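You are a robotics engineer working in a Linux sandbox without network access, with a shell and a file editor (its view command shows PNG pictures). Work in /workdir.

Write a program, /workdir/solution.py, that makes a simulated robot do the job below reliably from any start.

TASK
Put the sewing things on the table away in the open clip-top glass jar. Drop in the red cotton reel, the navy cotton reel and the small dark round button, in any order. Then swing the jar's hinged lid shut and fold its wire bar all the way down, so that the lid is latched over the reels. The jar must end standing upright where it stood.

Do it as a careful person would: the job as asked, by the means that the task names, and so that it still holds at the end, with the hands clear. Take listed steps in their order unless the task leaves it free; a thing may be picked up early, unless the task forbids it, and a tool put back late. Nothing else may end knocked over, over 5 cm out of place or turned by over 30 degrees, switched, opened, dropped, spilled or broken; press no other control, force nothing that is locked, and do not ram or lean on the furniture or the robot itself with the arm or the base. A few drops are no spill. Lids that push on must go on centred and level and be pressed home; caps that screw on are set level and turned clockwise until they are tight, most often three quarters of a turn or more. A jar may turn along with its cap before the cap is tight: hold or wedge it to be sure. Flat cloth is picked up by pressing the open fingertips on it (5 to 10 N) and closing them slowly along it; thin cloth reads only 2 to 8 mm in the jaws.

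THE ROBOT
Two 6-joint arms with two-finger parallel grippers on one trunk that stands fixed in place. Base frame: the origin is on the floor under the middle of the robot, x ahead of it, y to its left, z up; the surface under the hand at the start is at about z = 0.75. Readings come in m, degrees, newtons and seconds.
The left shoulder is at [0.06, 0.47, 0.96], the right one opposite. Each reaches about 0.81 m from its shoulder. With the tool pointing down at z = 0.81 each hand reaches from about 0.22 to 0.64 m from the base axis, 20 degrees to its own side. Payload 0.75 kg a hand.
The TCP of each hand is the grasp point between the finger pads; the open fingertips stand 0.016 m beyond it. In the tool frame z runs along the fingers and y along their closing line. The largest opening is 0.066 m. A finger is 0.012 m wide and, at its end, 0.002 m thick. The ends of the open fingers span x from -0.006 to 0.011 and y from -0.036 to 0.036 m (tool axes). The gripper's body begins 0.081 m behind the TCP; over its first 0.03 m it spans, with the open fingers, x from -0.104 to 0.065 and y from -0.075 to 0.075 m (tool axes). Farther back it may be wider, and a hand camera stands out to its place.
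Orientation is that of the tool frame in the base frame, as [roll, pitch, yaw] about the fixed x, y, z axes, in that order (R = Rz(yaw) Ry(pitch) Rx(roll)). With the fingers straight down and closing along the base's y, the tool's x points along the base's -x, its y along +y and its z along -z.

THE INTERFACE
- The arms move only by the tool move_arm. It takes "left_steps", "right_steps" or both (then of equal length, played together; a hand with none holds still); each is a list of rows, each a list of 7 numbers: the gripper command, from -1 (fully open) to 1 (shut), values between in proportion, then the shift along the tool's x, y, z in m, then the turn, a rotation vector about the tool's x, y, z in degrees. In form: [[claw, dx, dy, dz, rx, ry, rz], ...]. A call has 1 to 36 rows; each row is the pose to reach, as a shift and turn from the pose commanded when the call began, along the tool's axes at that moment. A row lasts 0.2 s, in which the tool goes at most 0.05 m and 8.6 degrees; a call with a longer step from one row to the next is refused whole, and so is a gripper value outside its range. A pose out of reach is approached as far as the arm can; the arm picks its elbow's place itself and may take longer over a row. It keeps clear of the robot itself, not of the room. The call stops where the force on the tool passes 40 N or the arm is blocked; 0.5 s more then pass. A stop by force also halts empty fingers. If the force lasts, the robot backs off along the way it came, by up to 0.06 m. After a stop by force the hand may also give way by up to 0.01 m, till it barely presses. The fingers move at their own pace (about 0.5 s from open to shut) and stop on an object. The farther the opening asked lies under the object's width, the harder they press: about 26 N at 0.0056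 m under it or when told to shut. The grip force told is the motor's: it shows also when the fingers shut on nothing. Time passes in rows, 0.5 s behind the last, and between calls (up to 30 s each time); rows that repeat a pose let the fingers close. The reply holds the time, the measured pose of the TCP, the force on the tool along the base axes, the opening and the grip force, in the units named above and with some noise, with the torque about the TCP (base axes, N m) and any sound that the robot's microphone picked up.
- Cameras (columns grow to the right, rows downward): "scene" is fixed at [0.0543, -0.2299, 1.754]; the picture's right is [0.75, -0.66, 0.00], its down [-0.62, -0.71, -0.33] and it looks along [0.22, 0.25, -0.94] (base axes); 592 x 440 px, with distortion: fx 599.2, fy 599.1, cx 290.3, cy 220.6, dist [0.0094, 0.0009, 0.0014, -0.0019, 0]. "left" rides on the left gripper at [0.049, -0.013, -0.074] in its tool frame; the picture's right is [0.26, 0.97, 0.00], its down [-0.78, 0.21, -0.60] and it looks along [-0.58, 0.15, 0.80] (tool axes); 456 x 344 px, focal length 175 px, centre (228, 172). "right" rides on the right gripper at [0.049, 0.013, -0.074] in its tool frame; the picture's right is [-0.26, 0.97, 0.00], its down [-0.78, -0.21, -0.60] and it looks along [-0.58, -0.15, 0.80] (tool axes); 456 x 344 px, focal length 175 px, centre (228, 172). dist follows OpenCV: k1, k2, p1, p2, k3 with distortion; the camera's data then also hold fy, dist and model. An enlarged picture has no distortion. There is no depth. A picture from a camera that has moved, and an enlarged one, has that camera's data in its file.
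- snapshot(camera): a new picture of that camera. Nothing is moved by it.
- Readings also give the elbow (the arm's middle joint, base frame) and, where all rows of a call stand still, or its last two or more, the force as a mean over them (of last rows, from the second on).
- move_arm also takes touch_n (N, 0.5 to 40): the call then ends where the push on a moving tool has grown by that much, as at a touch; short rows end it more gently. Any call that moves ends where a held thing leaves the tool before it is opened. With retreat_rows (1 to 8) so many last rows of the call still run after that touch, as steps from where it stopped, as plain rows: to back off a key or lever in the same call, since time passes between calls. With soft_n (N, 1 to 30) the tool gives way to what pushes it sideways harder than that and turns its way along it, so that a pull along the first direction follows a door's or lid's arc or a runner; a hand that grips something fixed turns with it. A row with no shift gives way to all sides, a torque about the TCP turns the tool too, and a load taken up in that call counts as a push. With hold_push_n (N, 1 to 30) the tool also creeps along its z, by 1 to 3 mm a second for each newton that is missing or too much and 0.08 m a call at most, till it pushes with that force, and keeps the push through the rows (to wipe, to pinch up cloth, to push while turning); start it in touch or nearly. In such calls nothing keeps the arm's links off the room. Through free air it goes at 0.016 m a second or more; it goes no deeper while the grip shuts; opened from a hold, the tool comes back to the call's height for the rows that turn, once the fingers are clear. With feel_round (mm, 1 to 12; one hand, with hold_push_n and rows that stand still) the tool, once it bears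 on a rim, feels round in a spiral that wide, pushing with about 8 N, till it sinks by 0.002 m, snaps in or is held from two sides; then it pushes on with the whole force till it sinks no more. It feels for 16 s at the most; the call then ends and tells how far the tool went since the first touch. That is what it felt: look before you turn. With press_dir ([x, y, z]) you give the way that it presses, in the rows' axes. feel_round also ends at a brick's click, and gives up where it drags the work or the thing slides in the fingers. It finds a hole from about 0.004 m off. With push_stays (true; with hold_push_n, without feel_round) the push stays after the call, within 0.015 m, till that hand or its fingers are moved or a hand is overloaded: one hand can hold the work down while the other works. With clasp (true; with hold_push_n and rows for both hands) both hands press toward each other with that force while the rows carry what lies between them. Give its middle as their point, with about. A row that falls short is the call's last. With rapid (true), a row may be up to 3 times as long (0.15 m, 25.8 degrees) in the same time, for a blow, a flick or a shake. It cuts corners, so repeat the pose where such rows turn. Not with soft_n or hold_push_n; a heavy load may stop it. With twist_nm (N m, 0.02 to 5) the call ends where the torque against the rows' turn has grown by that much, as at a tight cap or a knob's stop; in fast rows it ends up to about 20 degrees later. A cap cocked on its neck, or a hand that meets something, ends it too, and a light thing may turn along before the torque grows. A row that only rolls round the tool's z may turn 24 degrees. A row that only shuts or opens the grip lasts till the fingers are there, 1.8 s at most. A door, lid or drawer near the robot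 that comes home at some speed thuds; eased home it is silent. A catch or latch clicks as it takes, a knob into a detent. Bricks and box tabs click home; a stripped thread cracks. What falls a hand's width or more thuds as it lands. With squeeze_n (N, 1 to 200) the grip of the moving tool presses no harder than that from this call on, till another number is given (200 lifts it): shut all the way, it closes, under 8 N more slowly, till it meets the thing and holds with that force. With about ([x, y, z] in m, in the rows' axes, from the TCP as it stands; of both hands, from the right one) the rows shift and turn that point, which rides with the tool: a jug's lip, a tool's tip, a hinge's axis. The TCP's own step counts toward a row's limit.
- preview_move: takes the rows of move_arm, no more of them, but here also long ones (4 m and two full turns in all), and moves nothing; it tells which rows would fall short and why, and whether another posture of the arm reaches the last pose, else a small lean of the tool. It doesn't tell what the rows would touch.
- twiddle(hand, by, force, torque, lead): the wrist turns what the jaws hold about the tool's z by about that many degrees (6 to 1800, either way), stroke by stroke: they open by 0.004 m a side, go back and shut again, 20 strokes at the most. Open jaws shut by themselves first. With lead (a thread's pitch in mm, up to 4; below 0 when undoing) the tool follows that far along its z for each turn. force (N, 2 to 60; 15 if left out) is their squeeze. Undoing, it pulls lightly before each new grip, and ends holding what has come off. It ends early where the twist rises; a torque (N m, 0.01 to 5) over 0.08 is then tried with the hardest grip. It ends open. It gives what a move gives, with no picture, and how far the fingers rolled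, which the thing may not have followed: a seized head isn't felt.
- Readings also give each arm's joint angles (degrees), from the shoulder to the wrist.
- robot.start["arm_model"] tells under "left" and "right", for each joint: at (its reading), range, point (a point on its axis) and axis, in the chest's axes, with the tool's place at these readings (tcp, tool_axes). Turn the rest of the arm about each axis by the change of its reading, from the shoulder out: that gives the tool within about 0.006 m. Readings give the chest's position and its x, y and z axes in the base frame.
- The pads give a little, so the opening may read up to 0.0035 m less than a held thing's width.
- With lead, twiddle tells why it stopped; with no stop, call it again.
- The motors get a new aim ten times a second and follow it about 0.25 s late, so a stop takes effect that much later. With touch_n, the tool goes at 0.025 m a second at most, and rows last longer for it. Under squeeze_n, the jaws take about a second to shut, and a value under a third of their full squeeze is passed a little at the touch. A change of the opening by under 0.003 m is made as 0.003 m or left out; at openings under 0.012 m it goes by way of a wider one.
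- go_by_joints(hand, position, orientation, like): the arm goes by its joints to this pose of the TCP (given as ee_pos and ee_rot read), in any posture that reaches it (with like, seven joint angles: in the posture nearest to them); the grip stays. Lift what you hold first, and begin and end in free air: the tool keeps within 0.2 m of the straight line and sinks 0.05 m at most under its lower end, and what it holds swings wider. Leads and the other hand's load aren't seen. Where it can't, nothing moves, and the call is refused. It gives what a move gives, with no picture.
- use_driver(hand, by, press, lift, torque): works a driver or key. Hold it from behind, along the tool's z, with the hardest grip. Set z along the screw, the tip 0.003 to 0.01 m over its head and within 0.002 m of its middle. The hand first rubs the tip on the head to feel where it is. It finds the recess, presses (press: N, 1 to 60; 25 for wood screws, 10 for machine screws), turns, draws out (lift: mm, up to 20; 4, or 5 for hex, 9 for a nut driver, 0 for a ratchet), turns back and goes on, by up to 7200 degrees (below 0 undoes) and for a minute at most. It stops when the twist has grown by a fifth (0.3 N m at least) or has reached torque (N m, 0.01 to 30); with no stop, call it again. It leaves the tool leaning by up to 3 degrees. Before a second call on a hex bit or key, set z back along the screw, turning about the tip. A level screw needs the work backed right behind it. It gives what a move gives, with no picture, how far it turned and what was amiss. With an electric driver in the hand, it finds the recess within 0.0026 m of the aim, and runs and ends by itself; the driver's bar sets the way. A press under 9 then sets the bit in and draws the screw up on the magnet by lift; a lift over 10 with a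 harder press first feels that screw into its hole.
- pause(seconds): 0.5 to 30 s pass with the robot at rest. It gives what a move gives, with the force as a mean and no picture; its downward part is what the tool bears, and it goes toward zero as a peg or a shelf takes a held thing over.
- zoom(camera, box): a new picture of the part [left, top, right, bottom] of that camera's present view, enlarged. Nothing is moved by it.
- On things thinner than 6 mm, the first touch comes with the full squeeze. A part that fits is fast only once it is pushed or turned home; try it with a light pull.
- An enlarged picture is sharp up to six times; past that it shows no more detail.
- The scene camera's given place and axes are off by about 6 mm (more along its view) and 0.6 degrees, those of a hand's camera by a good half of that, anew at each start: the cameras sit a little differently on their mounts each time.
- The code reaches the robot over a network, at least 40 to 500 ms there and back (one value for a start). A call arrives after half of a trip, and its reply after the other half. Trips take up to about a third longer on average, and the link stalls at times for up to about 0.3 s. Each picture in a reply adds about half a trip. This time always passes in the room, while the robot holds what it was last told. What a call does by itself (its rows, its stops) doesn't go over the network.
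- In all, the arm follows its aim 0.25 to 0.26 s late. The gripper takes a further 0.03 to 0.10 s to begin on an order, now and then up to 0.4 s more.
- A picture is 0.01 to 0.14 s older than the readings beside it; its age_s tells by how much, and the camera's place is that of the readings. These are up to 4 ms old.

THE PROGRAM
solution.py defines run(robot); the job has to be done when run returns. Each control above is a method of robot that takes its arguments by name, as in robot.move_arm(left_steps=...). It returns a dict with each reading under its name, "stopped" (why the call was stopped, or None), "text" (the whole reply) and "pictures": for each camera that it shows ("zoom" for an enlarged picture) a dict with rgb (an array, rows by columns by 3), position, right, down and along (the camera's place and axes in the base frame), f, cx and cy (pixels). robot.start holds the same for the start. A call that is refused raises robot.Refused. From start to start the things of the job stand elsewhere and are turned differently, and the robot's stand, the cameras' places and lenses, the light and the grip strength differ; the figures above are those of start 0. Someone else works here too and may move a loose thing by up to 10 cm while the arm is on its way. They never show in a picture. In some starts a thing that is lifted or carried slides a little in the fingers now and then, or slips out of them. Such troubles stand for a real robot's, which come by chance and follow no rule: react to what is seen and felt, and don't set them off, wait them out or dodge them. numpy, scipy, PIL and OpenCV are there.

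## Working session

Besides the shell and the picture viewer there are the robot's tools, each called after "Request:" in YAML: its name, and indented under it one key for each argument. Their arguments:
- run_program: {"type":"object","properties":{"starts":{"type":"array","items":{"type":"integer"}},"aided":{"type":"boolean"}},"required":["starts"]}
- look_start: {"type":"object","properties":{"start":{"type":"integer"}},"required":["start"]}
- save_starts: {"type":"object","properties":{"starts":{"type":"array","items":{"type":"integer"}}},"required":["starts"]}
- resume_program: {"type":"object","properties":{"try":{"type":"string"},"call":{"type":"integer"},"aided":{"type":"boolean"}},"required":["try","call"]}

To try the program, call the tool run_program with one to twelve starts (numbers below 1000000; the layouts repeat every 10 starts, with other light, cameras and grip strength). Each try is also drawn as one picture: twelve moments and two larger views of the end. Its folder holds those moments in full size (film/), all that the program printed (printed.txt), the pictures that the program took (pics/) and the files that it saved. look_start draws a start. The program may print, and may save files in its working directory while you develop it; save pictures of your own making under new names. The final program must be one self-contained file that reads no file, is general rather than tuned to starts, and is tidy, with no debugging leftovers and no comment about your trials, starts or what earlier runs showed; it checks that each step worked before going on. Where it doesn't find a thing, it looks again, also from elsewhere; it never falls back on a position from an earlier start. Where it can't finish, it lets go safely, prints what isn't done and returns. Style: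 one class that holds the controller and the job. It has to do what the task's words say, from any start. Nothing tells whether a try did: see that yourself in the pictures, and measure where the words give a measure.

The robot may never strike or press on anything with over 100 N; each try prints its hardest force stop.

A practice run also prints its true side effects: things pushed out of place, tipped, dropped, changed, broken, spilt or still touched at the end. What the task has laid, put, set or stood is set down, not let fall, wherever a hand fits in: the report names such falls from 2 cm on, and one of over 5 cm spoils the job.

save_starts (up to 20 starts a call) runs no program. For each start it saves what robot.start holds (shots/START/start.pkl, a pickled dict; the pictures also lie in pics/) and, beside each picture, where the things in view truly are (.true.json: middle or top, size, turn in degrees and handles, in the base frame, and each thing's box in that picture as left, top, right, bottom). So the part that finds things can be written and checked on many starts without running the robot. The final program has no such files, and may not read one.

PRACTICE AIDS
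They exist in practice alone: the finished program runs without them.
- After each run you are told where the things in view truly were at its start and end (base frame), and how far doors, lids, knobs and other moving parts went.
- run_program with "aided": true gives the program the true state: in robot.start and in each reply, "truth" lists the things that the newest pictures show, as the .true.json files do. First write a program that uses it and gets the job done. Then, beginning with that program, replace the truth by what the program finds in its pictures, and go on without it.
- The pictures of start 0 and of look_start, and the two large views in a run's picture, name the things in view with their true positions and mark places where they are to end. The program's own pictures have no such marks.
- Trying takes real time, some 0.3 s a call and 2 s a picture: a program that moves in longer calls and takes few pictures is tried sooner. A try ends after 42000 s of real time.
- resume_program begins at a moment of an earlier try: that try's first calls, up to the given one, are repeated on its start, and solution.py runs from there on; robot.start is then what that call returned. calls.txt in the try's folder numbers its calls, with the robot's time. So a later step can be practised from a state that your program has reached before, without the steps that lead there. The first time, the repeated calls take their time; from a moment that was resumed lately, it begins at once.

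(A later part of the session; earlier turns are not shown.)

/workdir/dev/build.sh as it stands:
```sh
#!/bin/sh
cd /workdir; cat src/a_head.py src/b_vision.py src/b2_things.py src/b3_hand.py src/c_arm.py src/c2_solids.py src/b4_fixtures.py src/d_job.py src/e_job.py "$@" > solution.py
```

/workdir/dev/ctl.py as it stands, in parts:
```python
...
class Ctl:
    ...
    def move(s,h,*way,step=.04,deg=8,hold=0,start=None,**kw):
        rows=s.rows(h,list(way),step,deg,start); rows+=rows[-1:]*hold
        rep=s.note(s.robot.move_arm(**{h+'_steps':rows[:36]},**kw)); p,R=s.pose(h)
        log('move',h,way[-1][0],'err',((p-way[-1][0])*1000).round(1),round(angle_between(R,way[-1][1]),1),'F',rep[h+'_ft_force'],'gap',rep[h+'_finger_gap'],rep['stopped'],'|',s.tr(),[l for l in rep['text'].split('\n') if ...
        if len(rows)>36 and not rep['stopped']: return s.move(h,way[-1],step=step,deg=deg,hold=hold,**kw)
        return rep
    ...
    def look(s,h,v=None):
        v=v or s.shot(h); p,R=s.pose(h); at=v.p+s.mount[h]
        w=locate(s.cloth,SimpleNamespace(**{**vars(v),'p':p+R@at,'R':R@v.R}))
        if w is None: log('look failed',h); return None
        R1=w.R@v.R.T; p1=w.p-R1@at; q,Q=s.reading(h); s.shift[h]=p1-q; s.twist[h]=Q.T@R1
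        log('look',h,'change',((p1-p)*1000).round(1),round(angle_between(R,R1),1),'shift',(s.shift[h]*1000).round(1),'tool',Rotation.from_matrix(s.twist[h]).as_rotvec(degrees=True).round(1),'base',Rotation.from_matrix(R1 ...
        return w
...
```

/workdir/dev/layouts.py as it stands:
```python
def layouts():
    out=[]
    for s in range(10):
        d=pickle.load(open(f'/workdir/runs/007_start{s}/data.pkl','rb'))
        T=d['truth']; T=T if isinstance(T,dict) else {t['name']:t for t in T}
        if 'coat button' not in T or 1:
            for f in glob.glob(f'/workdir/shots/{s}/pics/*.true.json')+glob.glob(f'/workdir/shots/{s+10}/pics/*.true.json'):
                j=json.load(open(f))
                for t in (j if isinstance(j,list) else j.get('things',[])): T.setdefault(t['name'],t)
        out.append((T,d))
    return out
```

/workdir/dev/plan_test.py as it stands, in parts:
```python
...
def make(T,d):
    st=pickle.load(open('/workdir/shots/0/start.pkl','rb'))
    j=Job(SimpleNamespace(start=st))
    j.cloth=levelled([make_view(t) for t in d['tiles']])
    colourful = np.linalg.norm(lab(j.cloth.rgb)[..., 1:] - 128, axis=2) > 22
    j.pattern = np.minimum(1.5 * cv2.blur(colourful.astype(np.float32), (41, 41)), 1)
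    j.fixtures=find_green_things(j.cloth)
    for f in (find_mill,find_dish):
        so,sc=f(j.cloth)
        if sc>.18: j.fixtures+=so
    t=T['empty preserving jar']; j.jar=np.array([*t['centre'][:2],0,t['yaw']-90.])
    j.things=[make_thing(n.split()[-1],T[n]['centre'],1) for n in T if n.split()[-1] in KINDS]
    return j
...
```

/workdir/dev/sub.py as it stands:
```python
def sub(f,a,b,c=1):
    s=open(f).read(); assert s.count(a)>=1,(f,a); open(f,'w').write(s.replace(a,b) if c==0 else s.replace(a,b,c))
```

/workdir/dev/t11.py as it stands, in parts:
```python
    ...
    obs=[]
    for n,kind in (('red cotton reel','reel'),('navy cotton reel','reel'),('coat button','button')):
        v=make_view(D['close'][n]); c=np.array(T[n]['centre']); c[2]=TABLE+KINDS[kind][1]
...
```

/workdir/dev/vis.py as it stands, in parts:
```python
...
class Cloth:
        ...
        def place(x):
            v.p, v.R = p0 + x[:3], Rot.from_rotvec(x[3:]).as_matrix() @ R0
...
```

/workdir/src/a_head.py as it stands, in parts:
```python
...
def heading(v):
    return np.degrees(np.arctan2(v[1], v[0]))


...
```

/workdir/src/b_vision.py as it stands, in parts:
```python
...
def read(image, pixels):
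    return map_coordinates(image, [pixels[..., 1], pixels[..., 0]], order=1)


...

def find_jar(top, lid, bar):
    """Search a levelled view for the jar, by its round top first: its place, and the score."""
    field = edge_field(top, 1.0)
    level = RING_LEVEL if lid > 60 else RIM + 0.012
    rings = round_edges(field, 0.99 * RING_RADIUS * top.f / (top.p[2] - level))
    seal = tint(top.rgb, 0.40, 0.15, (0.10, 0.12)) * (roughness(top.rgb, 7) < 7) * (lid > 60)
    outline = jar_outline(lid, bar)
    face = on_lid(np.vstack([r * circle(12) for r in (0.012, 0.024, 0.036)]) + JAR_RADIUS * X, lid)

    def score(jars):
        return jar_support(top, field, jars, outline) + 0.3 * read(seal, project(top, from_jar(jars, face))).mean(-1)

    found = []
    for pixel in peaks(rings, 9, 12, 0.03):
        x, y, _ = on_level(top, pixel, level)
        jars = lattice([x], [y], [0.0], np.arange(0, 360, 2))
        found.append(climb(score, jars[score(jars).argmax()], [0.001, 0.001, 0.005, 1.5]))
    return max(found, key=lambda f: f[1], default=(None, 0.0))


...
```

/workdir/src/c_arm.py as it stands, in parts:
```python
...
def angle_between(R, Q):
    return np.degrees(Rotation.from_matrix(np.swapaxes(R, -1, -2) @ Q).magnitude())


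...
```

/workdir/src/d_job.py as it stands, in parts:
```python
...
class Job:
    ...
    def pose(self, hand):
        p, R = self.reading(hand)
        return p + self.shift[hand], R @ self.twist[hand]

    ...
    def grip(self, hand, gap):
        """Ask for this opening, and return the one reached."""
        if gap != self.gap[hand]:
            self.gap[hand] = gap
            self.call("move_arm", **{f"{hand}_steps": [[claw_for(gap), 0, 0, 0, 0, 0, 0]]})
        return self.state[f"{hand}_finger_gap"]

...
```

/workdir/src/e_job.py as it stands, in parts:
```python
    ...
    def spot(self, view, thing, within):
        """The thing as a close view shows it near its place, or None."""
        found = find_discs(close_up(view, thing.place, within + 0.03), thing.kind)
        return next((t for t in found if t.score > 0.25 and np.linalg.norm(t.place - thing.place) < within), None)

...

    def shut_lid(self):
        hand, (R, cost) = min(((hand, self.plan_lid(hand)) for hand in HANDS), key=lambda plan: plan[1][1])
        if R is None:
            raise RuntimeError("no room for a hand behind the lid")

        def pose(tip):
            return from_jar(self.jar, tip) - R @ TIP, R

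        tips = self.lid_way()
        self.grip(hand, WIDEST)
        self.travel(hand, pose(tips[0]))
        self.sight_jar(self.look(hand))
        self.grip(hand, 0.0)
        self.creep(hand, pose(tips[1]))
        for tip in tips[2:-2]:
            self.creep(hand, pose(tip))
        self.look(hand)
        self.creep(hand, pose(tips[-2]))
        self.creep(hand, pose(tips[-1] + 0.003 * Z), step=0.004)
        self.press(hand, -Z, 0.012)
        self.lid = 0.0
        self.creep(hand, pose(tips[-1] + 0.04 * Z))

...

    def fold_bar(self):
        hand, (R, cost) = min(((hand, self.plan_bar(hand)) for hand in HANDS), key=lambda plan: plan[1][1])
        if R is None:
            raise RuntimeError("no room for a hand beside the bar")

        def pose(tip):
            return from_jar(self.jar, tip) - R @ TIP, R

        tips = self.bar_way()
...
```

```bash
cd /workdir; cat > dev/trace.py <<'E'


import time
np.set_printoptions(precision=4, suppress=True, linewidth=220)
LOG = open('log.txt', 'w')
def log(*a): print(*a, file=LOG, flush=True)
def describe(R):
    z=R[:,2]; return f"[lean {np.degrees(np.arccos(np.clip(-z[2],-1,1))):.0f} to {heading(z):.0f} yaw {heading(-R[:,0]):.0f}]"
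_fit_jar, _find_jar, _locate, _mount_error = fit_jar, find_jar, locate, mount_error
def fit_jar(view, guess, *a):
    r = _fit_jar(view, guess, *a); log('   fit_jar', r[0], 'd', ((r[0]-guess)*[1e3,1e3,1e3,1]).round(1), f'support {r[1]:.2f}'); return r
def find_jar(*a):
    r = _find_jar(*a); log('   find_jar', r); return r
def mount_error(*a):
    r = _mount_error(*a); log('   mount', (r[0]*1000).round(1), round(r[1],2)); return r
class Traced(Job):
    def __init__(s, robot):
        super().__init__(robot); s.truth = {}; s.n = 0; s.note(robot.start); s.last=''
    def note(s, rep):
        for t in rep.get('truth') or []: s.truth[t['name']] = t
    def tr(s):
        T = s.truth
        if 'empty preserving jar' not in T: return ''
        j = T['empty preserving jar']
        t = f"lid {T['empty preserving jar lid']['now']} bar {T['empty preserving jar clip']['now']} jar {j['centre']} {j['yaw']-90} {j['tilt']}"
        t += ' ' + ' '.join(f"{n[:3]}{T[n]['centre']}/{T[n]['tilt']}" for n in ('red cotton reel','navy cotton reel','coat button') if n in T)
        parts=t.replace('] ',']|').replace(', ',',')
        if parts==s.last: return ''
        s.last=parts; return parts
    def call(s, control, **a):
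        rep = super().call(control, **a); s.n += 1; s.note(rep); s.rep = rep
        return rep
    def extra(s):
        return [l for l in s.rep['text'].split('\n') if not l.startswith(('left', 'right', 'chest', 'time_s'))] or ''
    def move(s, hand, way, *a, **k):
        try: return super().move(hand, way, *a, **k)
        finally:
            p, R = s.pose(hand)
            log(f"#{s.n} t{s.state['time_s']:.0f} mv {hand[0]}{len(way)}", way[-1][0], 'err', ((p-way[-1][0])*1000).round(1), round(angle_between(R, way[-1][1]), 1), 'F', s.state[hand+'_ft_force'], 'gap', s.state[hand+'_finger_gap'], s.tr(), s.extra())
    def grip(s, hand, gap):
        r = super().grip(hand, gap); log(f'#{s.n} grip', hand, gap, '->', r, s.state[hand+'_gripper_force'], s.tr(), s.extra()); return r
    def look(s, hand):
        p, R = s.pose(hand); old = s.shift[hand]; v = super().look(hand); q, Q = s.pose(hand)
        log(f'#{s.n} LOOK', hand, 'FAILED' if old is s.shift[hand] else '', 'change', ((q-p)*1000).round(1), round(angle_between(R, Q), 1), 'shift', (s.shift[hand]*1000).round(1), 'twist', Rotation.from_matrix(s.twist[hand]).as_rotvec(degrees=True).round(1), s.state[hand+'_joint angles'])
        s.views.append((s.n, hand, v, s.pose(hand), s.jar, s.lid, s.bar, dict(s.truth))); return v
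    views = []
    def spot(s, view, thing, *a):
        r = super().spot(view, thing, *a); log('   spot', thing.kind, r and (r.place, ((r.place-thing.place)*1000).round(1), round(r.score, 2))); return r
    def find_things(s, *a, **k):
        r = super().find_things(*a, **k); log('THINGS', [(t.kind, t.place[:2], round(t.score, 2)) for t in s.things]); return r
    def travel(s, hand, goal):
        log('TRAVEL', hand, goal[0], describe(goal[1])); return super().travel(hand, goal)
def _step(name):
    def f(s, *a, **k):
        log('=====', name, f'#{s.n}', *[x for x in a if isinstance(x, str)])
        try: return getattr(Job, name)(s, *a, **k)
        except RuntimeError as e:
            log('!!!!!', name, e); raise
    setattr(Traced, name, f)
for _n in ('survey', 'pick', 'drop', 'set_down', 'shut_lid', 'fold_bar', 'search', 'withdraw'):
    if hasattr(Job, _n): _step(_n)
def run(robot):
    import pickle
    job = Traced(robot)
    try: job.run()
    finally:
        log('END', job.n, 'calls', job.tr())
        pickle.dump(dict(cloth=job.cloth, views=job.views), open('views.pkl', 'wb'))
E
dev/build.sh dev/trace.py; python3 -c "import solution"; rm -f log.txt
```

```text
(no output)
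```

Request:
run_program:
  starts: [0]
  aided: true

```text
start 0: the program crashed; ended at 125 s after 86 calls; force stops 0; side effects: navy cotton reel is still touched; picture: runs/009_start0/film.png
truly, at the start (base frame, m): red cotton reel middle [0.404, 0.036, 0.767], turned 158.0 degrees; empty preserving jar middle [0.277, -0.022, 0.82], turned -139.0 degrees; navy cotton reel middle [0.412, -0.271, 0.767], turned -37.0 degrees; coat button middle [0.356, -0.221, 0.752], turned -113.0 degrees; empty preserving jar lid middle [0.328, -0.082, 0.932], turned to 115.0 degrees (shut 0.0, open 115.0); empty preserving jar clip middle [0.231, 0.032, 0.888], turned to 110.0 degrees (shut 0.0, open 110.0); coffee mill crank middle [0.6, 0.107, 0.944], turned to -0.0 degrees (shut 0.0, open 360.0); sponge middle [0.43, 0.25, 0.766]; hand coffee mill middle [0.6, 0.05, 0.833], turned 0.0 degrees
truly, at the end (base frame, m): red cotton reel middle [0.404, 0.036, 0.767], turned 158.0 degrees; empty preserving jar middle [0.277, -0.022, 0.82], turned -139.0 degrees; navy cotton reel middle [0.411, -0.27, 0.767], turned -37.0 degrees; coat button middle [0.273, -0.025, 0.757], turned -180.0 degrees; empty preserving jar lid middle [0.328, -0.082, 0.932], turned to 115.0 degrees (shut 0.0, open 115.0); empty preserving jar clip middle [0.231, 0.032, 0.888], turned to 110.0 degrees (shut 0.0, open 110.0); coffee mill drawer middle [0.6, 0.025, 0.792], turned 0.0 degrees; hand coffee mill middle [0.6, 0.05, 0.833], turned 0.0 degrees; sponge middle [0.43, 0.25, 0.766]; teaspoon middle [0.791, -0.06, 0.754], turned -10.0 degrees
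truly, parts that move: empty preserving jar lid turns from 0 (shut) to 115 (open) degrees: 115 at the start, 115 to 115 on the way, 115 at the end; empty preserving jar clip turns from 0 (shut) to 110 (open) degrees: 110 at the start, 110 to 110 on the way, 110 at the end; coffee mill crank turns from 0 (shut) to 360 (open) degrees: -0 at the start, -0 to -0 on the way, -0 at the end
Traceback (most recent call last):
  File "solution.py", line 1124, in run
    try: job.run()
         ~~~~~~~^^
  File "solution.py", line 1049, in run
    self.put_away()
    ~~~~~~~~~~~~~^^
  File "solution.py", line 959, in put_away
    self.pick(hand, thing, above)
    ~~~~~~~~~^^^^^^^^^^^^^^^^^^^^
  File "solution.py", line 1115, in f
    try: return getattr(Job, name)(s, *a, **k)
                ~~~~~~~~~~~~~~~~~~^^^^^^^^^^^^
  File "solution.py", line 911, in pick
    self.things.remove(thing)
    ~~~~~~~~~~~~~~~~~~^^^^^^^
ValueError: The truth value of an array with more than one element is ambiguous. Use a.any() or a.all()
```

```bash
cd /workdir; cut -c1-260 runs/009_start0/log.txt
```

```text
===== survey #0
#1 t3 mv l1 [0.3  0.45 1.1 ] err [ 3.5 -0.9 -3.6] 0.8 F [13.3, -1.4, 5.8] gap 0.066 lid 115.0 bar 110.0 jar [0.277,-0.022,0.82]|-229.0 0 red[0.404,0.036,0.767]/0 nav[0.412,-0.271,0.767]/0 coa[0.356,-0.221,0.752]/0 
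#2 t5 mv r1 [ 0.3  -0.45  1.1 ] err [ 4.4  1.  -2.2] 0.4 F [14.4, 0.9, 7.6] gap 0.066  
   find_jar (array([  0.2863,  -0.0257,  -0.0068, 130.9697]), np.float64(0.9552983805838068))
   fit_jar [  0.2858  -0.0261  -0.0051 130.896 ] d [-0.5 -0.3  1.7 -0.1] support 0.59
   mount [-7.2  2.6  3.2] 0.63
#12 LOOK left  change [ 4.4 -4.4  1.4] 2.3 shift [ 4.4 -4.4  1.4] twist [ 1.8 -0.3  1.4] [3.8, -21.1, 0.0, 104.5, 0.7, 97.1, -41.0]
   mount [-1.7 -2.3  0.1] 0.81
#13 LOOK right  change [ 4.9 -9.2  1.7] 2.6 shift [ 4.9 -9.2  1.7] twist [1.6 0.2 2. ] [4.6, -21.0, 0.0, 104.1, 0.4, 97.1, -40.4]
THINGS [('reel', array([0.4115, 0.0309]), 0.78), ('reel', array([ 0.4192, -0.2774]), 0.76), ('button', array([ 0.3625, -0.227 ]), 0.72)]
===== pick #13 right
#13 grip right 0.066 -> 0.066 0.1  ['taken']
TRAVEL right [ 0.3643 -0.2249  0.856 ] [lean 0 to 0 yaw 50]
#14 t20 mv r11 [ 0.3643 -0.2249  0.856 ] err [ 1.  -1.8  8.2] 1.0 F [2.8, 1.5, 6.5] gap 0.066  
#15 t21 mv r1 [ 0.3643 -0.2249  0.856 ] err [-1.1  1.1 -0.8] 0.3 F [2.2, 1.8, 6.5] gap 0.066  
   mount [-1.7 -2.2  0.1] 0.78
#16 LOOK right  change [-0.2  3.2 -1.9] 1.2 shift [ 4.7 -6.1 -0.2] twist [ 1.1 -0.6  1.2] [39.7, 17.9, 0.0, 107.6, 2.1, 54.6, -13.8]
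   spot button (array([ 0.3634, -0.2274,  0.7525]), array([ 0.9, -0.3, -0. ]), 0.54)
#17 t24 mv r1 [ 0.3636 -0.2217  0.844 ] err [-0.6  1.1  0.8] 0.2 F [2.4, 2.3, 6.5] gap 0.066  
#18 t25 mv r1 [ 0.3641 -0.2229  0.8347] err [ 0.2 -0.7 -0.6] 0.1 F [3.8, 2.5, 6.8] gap 0.066  
#19 t26 mv r1 [ 0.3647 -0.2241  0.8253] err [-0.2  0.3  0.2] 0.3 F [3.1, 3.4, 6.9] gap 0.066  
#20 t27 mv r1 [ 0.3652 -0.2252  0.816 ] err [-1.2 -0.2 -0.9] 0.5 F [-0.1, 1.3, 5.3] gap 0.066  
   mount [-1.7 -2.3  0.1] 0.76
#21 LOOK right  change [ 0.2  0.1 -0.3] 0.1 shift [ 4.9 -6.  -0.5] twist [ 1.1 -0.7  1.1] [39.3, 22.6, 0.0, 109.0, 1.6, 49.6, -13.1]
   spot button (array([ 0.3632, -0.2273,  0.7525]), array([-0.2,  0. ,  0. ]), 0.58)
#22 grip right 0.052 -> 0.0521 0.0  
#23 t31 mv r1 [ 0.3652 -0.2257  0.8047] err [0.7 0.  1.5] 0.2 F [3.8, 2.2, 5.6] gap 0.0521  
#24 t32 mv r1 [ 0.3651 -0.2255  0.7954] err [ 0.5 -0.6 -0.7] 0.1 F [2.6, 1.5, 5.0] gap 0.0521  
#25 t34 mv r1 [ 0.365  -0.2252  0.786 ] err [0.1 0.1 0.3] 0.2 F [4.1, 2.9, 6.1] gap 0.0521  
#26 LOOK right  change [-0.2  0.5  0.2] 0.1 shift [ 4.7 -5.5 -0.3] twist [ 1.  -0.7  1. ] [39.5, 26.3, 0.0, 109.8, 1.2, 44.9, -12.5]
   spot button (array([ 0.3628, -0.2275,  0.7525]), array([-0.4, -0.1,  0. ]), 0.4)
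#26 grip right 0.052 -> 0.0521 0.0  ['taken']
#27 t36 mv r1 [ 0.3648 -0.2248  0.7796] err [-0.2 -0.1 -0.7] 0.1 F [2.2, 0.3, 5.6] gap 0.0521  
#28 t37 mv r1 [ 0.3647 -0.2251  0.7728] err [0.5 0.8 0.5] 0.2 F [4.0, 1.9, 5.8] gap 0.0521  
#29 t38 mv r1 [ 0.3646 -0.2253  0.766 ] err [-0.8  0.4 -0.1] 0.4 F [0.9, 2.5, 9.6] gap 0.0521  
#30 t39 mv r1 [ 0.3638 -0.2249  0.7644] err [0.2 0.  1.4] 0.1 F [5.5, 3.6, 14.5] gap 0.0518  
#31 t40 mv r1 [ 0.3638 -0.2249  0.7644] err [ 0.2 -0.1  1.4] 0.1 F [4.6, 3.1, 16.6] gap 0.0518  
#32 t42 mv r1 [ 0.3638 -0.2249  0.7644] err [ 0.3 -0.1  1.4] 0.1 F [3.1, 3.1, 19.5] gap 0.0518  
#33 grip right 0.0 -> 0.0224 25.5 lid 115.0 bar 110.0 jar [0.277,-0.022,0.82]|-229.0 0 red[0.404,0.036,0.767]/0 nav[0.412,-0.271,0.767]/0 coa[0.361,-0.225,0.753]/0 
#34 t44 mv r1 [ 0.369  -0.2292  0.7696] err [-0.1  0.  -4. ] 0.0 F [8.2, -0.6, 9.8] gap 0.0224  
#35 t45 mv r1 [ 0.369  -0.2292  0.7736] err [-5.6  1.8 -7.7] 1.0 F [4.5, 2.5, -2.5] gap 0.0224 lid 115.0 bar 110.0 jar [0.277,-0.022,0.82]|-229.0 0 red[0.404,0.036,0.767]/0 nav[0.412,-0.271,0.767]/0 coa[0.355,-0.223,0.753]/1 
#36 t46 mv r1 [ 0.369  -0.2292  0.7776] err [-7.3 -1.8 -9.7] 1.9 F [5.9, 5.9, -9.2] gap 0.0224 lid 115.0 bar 110.0 jar [0.277,-0.022,0.82]|-229.0 0 red[0.404,0.036,0.767]/0 nav[0.412,-0.271,0.767]/0 coa[0.353,-0.227,0.755]/2 
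#37 t48 mv r1 [ 0.3626 -0.229   0.7972] err [-1.2 -2.6 -1.1] 0.4 F [-1.9, -1.6, -9.5] gap 0.0224 lid 115.0 bar 110.0 jar [0.277,-0.022,0.82]|-229.0 0 red[0.404,0.036,0.767]/0 nav[0.412,-0.271,0.767]/0 coa[0.353,-0.228,0.783]/1 
#38 t49 mv r1 [ 0.3634 -0.2269  0.8266] err [-0.1 -1.7 -0.2] 0.3 F [-1.5, -2.7, -10.5] gap 0.0224 lid 115.0 bar 110.0 jar [0.277,-0.022,0.82]|-229.0 0 red[0.404,0.036,0.767]/0 nav[0.412,-0.271,0.767]/0 coa[0.356,-0.225,0.813]/1 
#39 t51 mv r1 [ 0.3643 -0.2249  0.856 ] err [-0.3  0.4 -0.5] 0.3 F [-1.5, -1.5, -10.7] gap 0.0238 lid 115.0 bar 110.0 jar [0.277,-0.022,0.82]|-229.0 0 red[0.404,0.036,0.767]/0 nav[0.412,-0.271,0.767]/0 coa[0.356,-0.221,0.842]/0 
===== drop #39 right
TRAVEL right [ 0.2855 -0.0337  0.98  ] [lean 0 to 0 yaw -15]
#40 t55 mv r7 [ 0.3639 -0.2245  1.1055] err [-0.7 -0.1  0.1] 0.2 F [-0.2, -0.3, -10.6] gap 0.0224 lid 115.0 bar 110.0 jar [0.277,-0.022,0.82]|-229.0 0 red[0.404,0.036,0.767]/0 nav[0.412,-0.271,0.767]/0 coa[0.359,-0.219,1.092]/15 
#41 t61 mv r23 [ 0.2855 -0.0337  0.98  ] err [ 1.9 -0.  16.5] 1.9 F [-9.9, -19.6, -8.8] gap 0.0224 lid 115.0 bar 110.0 jar [0.277,-0.022,0.82]|-229.0 0 red[0.404,0.036,0.767]/0 nav[0.412,-0.271,0.767]/0 coa[0.279,-0.024,0.984]/3 
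#42 t62 mv r1 [ 0.2855 -0.0337  0.98  ] err [-0.   2.6  4.4] 0.7 F [-0.2, 1.5, 5.3] gap 0.0224 lid 115.0 bar 110.0 jar [0.277,-0.022,0.82]|-229.0 0 red[0.404,0.036,0.767]/0 nav[0.412,-0.271,0.767]/0 coa[0.276,-0.021,0.972]/2 
#43 LOOK right  change [0.3 4.9 0.8] 1.8 shift [ 5.  -0.6  0.4] twist [-0.6 -1.3  1.8] [63.3, 27.6, 0.0, 65.1, 0.7, 86.0, 77.5]
   fit_jar [  0.2835  -0.0273   0.0009 130.6587] d [-0.9 -0.1  0.9 -0.2] support 0.34
#44 t65 mv r1 [ 0.2857 -0.0281  0.9719] err [-0.2  0.5  0.6] 0.4 F [2.0, 3.9, 7.1] gap 0.0224 lid 115.0 bar 110.0 jar [0.277,-0.022,0.82]|-229.0 0 red[0.404,0.036,0.767]/0 nav[0.412,-0.271,0.767]/0 coa[0.276,-0.023,0.959]/2 
#45 t66 mv r1 [ 0.2856 -0.03    0.9586] err [ 0.2 -0.9  0. ] 0.2 F [2.3, 2.1, 6.4] gap 0.0224 lid 115.0 bar 110.0 jar [0.277,-0.022,0.82]|-229.0 0 red[0.404,0.036,0.767]/0 nav[0.412,-0.271,0.767]/0 coa[0.276,-0.026,0.945]/1 
#46 t68 mv r1 [ 0.2855 -0.0318  0.9453] err [-0.1  0.2 -0.2] 0.2 F [2.2, 4.3, 7.0] gap 0.0224 lid 115.0 bar 110.0 jar [0.277,-0.022,0.82]|-229.0 0 red[0.404,0.036,0.767]/0 nav[0.412,-0.271,0.767]/0 coa[0.276,-0.027,0.932]/1 
#47 t69 mv r1 [ 0.2855 -0.0337  0.932 ] err [-0.6  1.   0.5] 0.2 F [1.8, 5.5, 7.0] gap 0.0224 lid 115.0 bar 110.0 jar [0.277,-0.022,0.82]|-229.0 0 red[0.404,0.036,0.767]/0 nav[0.412,-0.271,0.767]/0 coa[0.275,-0.028,0.919]/0 
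#48 LOOK right  change [-0.  -0.2 -0.3] 0.1 shift [ 5.  -0.8  0.2] twist [-0.6 -1.3  1.6] [62.9, 29.3, 0.0, 72.4, 1.2, 79.0, 76.0]
   fit_jar [  0.284   -0.0266   0.0006 129.9668] d [-0.4  0.6  0.6 -0.9] support 0.37
#49 t72 mv r1 [ 0.2851 -0.0331  0.9242] err [ 0.1  0.2 -0.3] 0.1 F [2.0, 4.2, 7.0] gap 0.0224 lid 115.0 bar 110.0 jar [0.277,-0.022,0.82]|-229.0 0 red[0.404,0.036,0.767]/0 nav[0.412,-0.271,0.767]/0 coa[0.275,-0.028,0.911]/0 
#50 t72 mv r1 [ 0.2852 -0.0333  0.9161] err [-0.1 -0.7 -0.4] 0.3 F [-0.5, 1.1, 5.5] gap 0.0224 lid 115.0 bar 110.0 jar [0.277,-0.022,0.82]|-229.0 0 red[0.404,0.036,0.767]/0 nav[0.412,-0.271,0.767]/0 coa[0.275,-0.029,0.903]/0 
#51 t74 mv r1 [ 0.2853 -0.0335  0.9081] err [ 0.5 -0.4  0.1] 0.3 F [1.7, 4.1, 7.1] gap 0.0224 lid 115.0 bar 110.0 jar [0.277,-0.022,0.82]|-229.0 0 red[0.404,0.036,0.767]/0 nav[0.412,-0.271,0.767]/0 coa[0.275,-0.029,0.895]/1 
#52 t75 mv r1 [ 0.2855 -0.0337  0.9   ] err [0.5 0.2 0.7] 0.2 F [2.3, 4.5, 6.8] gap 0.0224 lid 115.0 bar 110.0 jar [0.277,-0.022,0.82]|-229.0 0 red[0.404,0.036,0.767]/0 nav[0.412,-0.271,0.767]/0 coa[0.276,-0.028,0.887]/1 
#53 grip right 0.0324 -> 0.0323 0.1 lid 115.0 bar 110.0 jar [0.277,-0.022,0.82]|-229.0 0 red[0.404,0.036,0.767]/0 nav[0.412,-0.271,0.767]/0 coa[0.273,-0.025,0.757]/0 ['heard: thud']
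#54 t78 mv r1 [ 0.2857 -0.0334  0.9131] err [ -1.2  -4.2 -12.4] 1.4 F [-7.0, -13.7, -4.4] gap 0.0323  
#55 t80 mv r1 [ 0.2856 -0.0335  0.9265] err [ -0.6  -1.  -11.7] 1.5 F [-1.9, -3.7, -9.4] gap 0.0323  
#56 t81 mv r1 [ 0.2856 -0.0335  0.9399] err [-1.2  0.7 -2. ] 0.5 F [-1.6, -1.5, -8.9] gap 0.0323  
#57 t82 mv r1 [ 0.2856 -0.0336  0.9533] err [-0.  -0.2 -0. ] 0.1 F [-1.0, -1.9, -9.1] gap 0.0323  
#58 t84 mv r1 [ 0.2855 -0.0336  0.9667] err [0.2 0.6 0. ] 0.2 F [-0.5, -1.2, -9.8] gap 0.0323  
#59 t85 mv r1 [ 0.2855 -0.0337  0.98  ] err [-0.4 -0.7  0.1] 0.3 F [-0.6, -1.6, -10.0] gap 0.0323  
TRAVEL right [ 0.3  -0.45  1.1 ] [lean 0 to 0 yaw 45]
#60 t87 mv r3 [ 0.2853 -0.0346  1.0802] err [-0.3 -1.1  1.2] 0.9 F [1.8, 0.5, -5.3] gap 0.0323  
#62 t94 mv r30 [ 0.3  -0.45  1.1 ] err [ 0.7 -2.5  0.6] 0.4 F [12.6, 1.5, 7.3] gap 0.0323  
   fit_jar [  0.2844  -0.0272  -0.0001 130.8839] d [-0.   0.  -0.1 -0. ] support 0.59
THINGS [('reel', array([0.4115, 0.0309]), 0.78), ('reel', array([ 0.4192, -0.2774]), 0.76)]
===== pick #67 right
#68 grip right 0.066 -> 0.0653 0.1  
TRAVEL right [ 0.4336 -0.2691  0.8646] [lean 8 to -150 yaw 30]
#69 t105 mv r13 [ 0.4336 -0.2691  0.8646] err [-2.1 -6.1  4.7] 0.6 F [-14.2, -8.2, 1.1] gap 0.0653  
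#70 t106 mv r1 [ 0.4336 -0.2691  0.8646] err [0.4 0.5 0.4] 0.4 F [-14.9, -8.8, 1.7] gap 0.0653  
   mount [-1.8 -2.1  0.8] 0.73
#71 LOOK right  change [ 0.5 -5.   0.5] 1.9 shift [ 5.5 -5.9  0.7] twist [ 1.3 -0.9  1.5] [29.2, 26.6, 0.0, 91.1, -1.0, 71.7, -2.0]
   spot reel (array([ 0.4194, -0.277 ,  0.767 ]), array([0.1, 0.4, 0. ]), 0.44)
#72 t108 mv r1 [ 0.4333 -0.2732  0.8575] err [5.  3.9 3.3] 1.1 F [3.8, 2.0, 6.0] gap 0.0653  
#73 t110 mv r1 [ 0.4322 -0.2728  0.8494] err [-0.3  1.   0. ] 0.2 F [3.7, 2.7, 5.9] gap 0.0653  
#74 t111 mv r1 [ 0.4311 -0.2724  0.8413] err [0.  0.5 0.2] 0.2 F [3.8, 2.3, 7.1] gap 0.0653  
#75 t112 mv r1 [ 0.43   -0.272   0.8331] err [-1.   0.1 -1. ] 0.2 F [4.0, 2.7, 6.3] gap 0.0653  
#76 t113 mv r1 [ 0.4289 -0.2715  0.825 ] err [-0.9 -0.5  0.5] 0.5 F [0.4, 1.6, 6.5] gap 0.0653  
#77 LOOK right  change [-0.  -0.3 -0.2] 0.1 shift [ 5.5 -6.2  0.5] twist [ 1.2 -0.8  1.4] [28.8, 29.8, 0.0, 94.5, 1.2, 65.2, -3.1]
   spot reel (array([ 0.4195, -0.2774,  0.767 ]), array([ 0.1, -0.3,  0. ]), 0.38)
#77 grip right 0.066 -> 0.0653 0.1  ['taken']
#78 t116 mv r1 [ 0.4274 -0.2727  0.8178] err [1.7 0.3 0.3] 0.6 F [3.7, 3.9, 6.5] gap 0.0653  
#79 t117 mv r1 [ 0.4267 -0.2731  0.8103] err [-0.6 -1.2 -1. ] 0.4 F [1.0, -0.2, 4.4] gap 0.0653  
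#80 t118 mv r1 [ 0.426  -0.2735  0.8028] err [1.1 0.  0.3] 0.2 F [4.1, 1.2, 6.2] gap 0.0653  
#81 t119 mv r1 [ 0.4254 -0.274   0.7953] err [ 0.3 -0.3  1. ] 0.3 F [3.3, 2.3, 5.4] gap 0.0653  
#82 LOOK right  change [-0.2  0.4 -0. ] 0.1 shift [ 5.3 -5.8  0.5] twist [ 1.2 -0.8  1.3] [28.9, 32.2, 0.0, 96.8, 1.0, 59.8, -3.0]
   spot reel (array([ 0.4192, -0.2772,  0.767 ]), array([-0.3,  0.2,  0. ]), 0.27)
#82 grip right 0.066 -> 0.0653 0.1  ['taken']
#83 t121 mv r1 [ 0.4245 -0.2743  0.7893] err [ 0.3  0.2 -0.2] 0.1 F [4.7, 1.8, 6.1] gap 0.0653  
#84 t122 mv r1 [ 0.4236 -0.2747  0.7824] err [-0.7  0.2  0.1] 0.2 F [4.6, 1.6, 6.1] gap 0.0653  
#85 t123 mv r1 [ 0.4227 -0.2751  0.7755] err [-0.4  1.  -0.9] 0.4 F [3.7, 3.1, 5.9] gap 0.0653  
#86 grip right 0.0 -> 0.0228 25.3 lid 115.0 bar 110.0 jar [0.277,-0.022,0.82]|-229.0 0 red[0.404,0.036,0.767]/0 nav[0.411,-0.27,0.767]/0 coa[0.273,-0.025,0.757]/0 
END 86 calls 
```

```bash
cd /workdir; python3 - <<'E'
exec(open('dev/sub.py').read())
sub('src/e_job.py','        self.things.remove(thing)\n','        self.things = [other for other in self.things if other is not thing]\n')
sub('src/e_job.py','t.score > 0.25','t.score > 0.15')
sub('dev/trace.py',"s.n += 1; s.note(rep); s.rep = rep","s.n += 1; s.note(rep); s.rep = rep\n        if control=='move_arm': s.raw.append((a,{k:v for k,v in rep.items() if k not in ('pictures','truth')}))")
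sub('dev/trace.py',"    views = []\n","    views = []; raw = []\n")
sub('dev/trace.py',"views=job.views)","views=job.views, raw=job.raw, start={k:v for k,v in robot.start.items() if k!='pictures'})")
sub('dev/trace.py',"'chest', 'time_s'))","'chest', 'time_s', 'taken'))")
E
dev/build.sh dev/trace.py
```

```text
(no output)
```

Request:
run_program:
  starts: [0,1,2,9]
  aided: true

```text
start 0: the program ran to its end; ended at 385 s after 254 calls; force stops 0; side effects: none; picture: runs/010_start0/film.png
truly, at the start (base frame, m): red cotton reel middle [0.404, 0.036, 0.767], turned 158.0 degrees; empty preserving jar middle [0.277, -0.022, 0.82], turned -139.0 degrees; navy cotton reel middle [0.412, -0.271, 0.767], turned -37.0 degrees; coat button middle [0.356, -0.221, 0.752], turned -113.0 degrees; empty preserving jar lid middle [0.328, -0.082, 0.932], turned to 115.0 degrees (shut 0.0, open 115.0); empty preserving jar clip middle [0.231, 0.032, 0.888], turned to 110.0 degrees (shut 0.0, open 110.0); coffee mill crank middle [0.6, 0.107, 0.944], turned to -0.0 degrees (shut 0.0, open 360.0); sponge middle [0.43, 0.25, 0.766]; hand coffee mill middle [0.6, 0.05, 0.833], turned 0.0 degrees
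truly, at the end (base frame, m): red cotton reel middle [0.258, -0.012, 0.769], turned 75.0 degrees; empty preserving jar middle [0.277, -0.022, 0.82], turned -139.0 degrees; navy cotton reel middle [0.292, -0.022, 0.772], turned -97.0 degrees; coat button middle [0.257, -0.042, 0.757], turned -156.0 degrees; empty preserving jar lid middle [0.277, -0.022, 0.899], turned to -0.0 degrees (shut 0.0, open 115.0); empty preserving jar clip middle [0.242, 0.019, 0.858], turned to 0.2 degrees (shut 0.0, open 110.0); sponge middle [0.43, 0.25, 0.766]
truly, parts that move: empty preserving jar lid turns from 0 (shut) to 115 (open) degrees: 115 at the start, -0 to 115 on the way, -0 at the end; empty preserving jar clip turns from 0 (shut) to 110 (open) degrees: 110 at the start, 0.2 to 110 on the way, 0.2 at the end; coffee mill crank turns from 0 (shut) to 360 (open) degrees: -0 at the start, -0 to -0 on the way, -0 at the end; nutcracker lever turns from 0 (shut) to 85 (open) degrees: 85 at the start, 85 to 85 on the way, 85 at the end
the reel isn't where it was seen

start 1: the program ran to its end; ended at 284 s after 245 calls; force stops 0; side effects: none; picture: runs/010_start1/film.png
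truly, at the start (base frame, m): red cotton reel middle [0.451, 0.134, 0.767], turned 7.0 degrees; empty preserving jar middle [0.362, 0.001, 0.82], turned 36.0 degrees; navy cotton reel middle [0.441, -0.121, 0.767], turned -107.0 degrees; coat button middle [0.256, -0.166, 0.752], turned -126.0 degrees; empty preserving jar lid middle [0.316, 0.065, 0.932], turned to 115.0 degrees (shut 0.0, open 115.0); empty preserving jar clip middle [0.404, -0.056, 0.888], turned to 110.0 degrees (shut 0.0, open 110.0); coffee mill crank middle [0.65, 0.157, 0.944], turned to -0.0 degrees (shut 0.0, open 360.0); sponge middle [0.48, 0.3, 0.766]
truly, at the end (base frame, m): red cotton reel middle [0.362, 0.021, 0.769], turned -19.0 degrees; empty preserving jar middle [0.362, 0.0, 0.82], turned 37.0 degrees; navy cotton reel middle [0.34, -0.011, 0.769], turned -78.0 degrees; coat button middle [0.381, 0.014, 0.757], turned -84.0 degrees; empty preserving jar lid middle [0.362, 0.0, 0.899], turned to -0.0 degrees (shut 0.0, open 115.0); empty preserving jar clip middle [0.395, -0.043, 0.858], turned to 0.2 degrees (shut 0.0, open 110.0); sponge middle [0.48, 0.3, 0.766]
truly, parts that move: empty preserving jar lid turns from 0 (shut) to 115 (open) degrees: 115 at the start, -0 to 115 on the way, -0 at the end; empty preserving jar clip turns from 0 (shut) to 110 (open) degrees: 110 at the start, 0.2 to 110 on the way, 0.2 at the end; coffee mill crank turns from 0 (shut) to 360 (open) degrees: -0 at the start, -0 to -0 on the way, -0 at the end; nutcracker lever turns from 0 (shut) to 85 (open) degrees: 85 at the start, 85 to 85 on the way, 85 at the end
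the button isn't where it was seen

start 2: the program ran to its end; ended at 255 s after 196 calls; force stops 0; side effects: none; picture: runs/010_start2/film.png
truly, at the start (base frame, m): red cotton reel middle [0.375, 0.072, 0.767], turned 37.0 degrees; empty preserving jar middle [0.41, -0.04, 0.82], turned 126.0 degrees; navy cotton reel middle [0.233, -0.171, 0.767], turned 139.0 degrees; coat button middle [0.41, -0.166, 0.752], turned 159.0 degrees; empty preserving jar lid middle [0.346, -0.087, 0.932], turned to 115.0 degrees (shut 0.0, open 115.0); empty preserving jar clip middle [0.467, 0.002, 0.888], turned to 110.0 degrees (shut 0.0, open 110.0); coffee mill crank middle [0.6, 0.107, 0.944], turned to -0.0 degrees (shut 0.0, open 360.0); sponge middle [0.43, 0.25, 0.766]; hand coffee mill middle [0.6, 0.05, 0.833], turned 0.0 degrees; coffee mill drawer middle [0.6, 0.025, 0.792], turned 0.0 degrees
truly, at the end (base frame, m): red cotton reel middle [0.469, 0.045, 0.767], turned 26.0 degrees; empty preserving jar middle [0.41, -0.039, 0.82], turned 126.0 degrees; empty preserving jar lid middle [0.41, -0.039, 0.899], turned to -0.0 degrees (shut 0.0, open 115.0); empty preserving jar clip middle [0.454, -0.008, 0.858], turned to 0.2 degrees (shut 0.0, open 110.0); sponge middle [0.43, 0.25, 0.766]
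truly, parts that move: empty preserving jar lid turns from 0 (shut) to 115 (open) degrees: 115 at the start, -0 to 115 on the way, -0 at the end; empty preserving jar clip turns from 0 (shut) to 110 (open) degrees: 110 at the start, 0.2 to 110 on the way, 0.2 at the end; coffee mill crank turns from 0 (shut) to 360 (open) degrees: -0 at the start, -0 to -0 on the way, -0 at the end; nutcracker lever turns from 0 (shut) to 85 (open) degrees: 85 at the start, 85 to 85 on the way, 85 at the end
the reel isn't where it was seen

start 9: the program ran to its end; ended at 302 s after 253 calls; force stops 0; side effects: none; picture: runs/010_start9/film.png
truly, at the start (base frame, m): red cotton reel middle [0.328, 0.115, 0.767], turned -136.0 degrees; empty preserving jar middle [0.407, -0.004, 0.82], turned -81.0 degrees; navy cotton reel middle [0.503, -0.084, 0.767], turned -106.0 degrees; coat button middle [0.459, -0.153, 0.752], turned -11.0 degrees; empty preserving jar lid middle [0.485, 0.008, 0.932], turned to 115.0 degrees (shut 0.0, open 115.0); empty preserving jar clip middle [0.337, -0.015, 0.888], turned to 110.0 degrees (shut 0.0, open 110.0); coffee mill crank middle [0.65, 0.157, 0.944], turned to -0.0 degrees (shut 0.0, open 360.0); sponge middle [0.48, 0.3, 0.766]
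truly, at the end (base frame, m): empty preserving jar middle [0.406, -0.005, 0.82], turned -82.0 degrees; empty preserving jar lid middle [0.406, -0.005, 0.899], turned to -0.0 degrees (shut 0.0, open 115.0); empty preserving jar clip middle [0.353, -0.012, 0.858], turned to 0.2 degrees (shut 0.0, open 110.0); sponge middle [0.48, 0.3, 0.766]
truly, parts that move: empty preserving jar lid turns from 0 (shut) to 115 (open) degrees: 115 at the start, -0 to 115 on the way, -0 at the end; empty preserving jar clip turns from 0 (shut) to 110 (open) degrees: 110 at the start, 0.2 to 110 on the way, 0.2 at the end; coffee mill crank turns from 0 (shut) to 360 (open) degrees: -0 at the start, -0 to -0 on the way, -0 at the end; nutcracker lever turns from 0 (shut) to 85 (open) degrees: 85 at the start, 85 to 85 on the way, 85 at the end
the button isn't where it was seen
```

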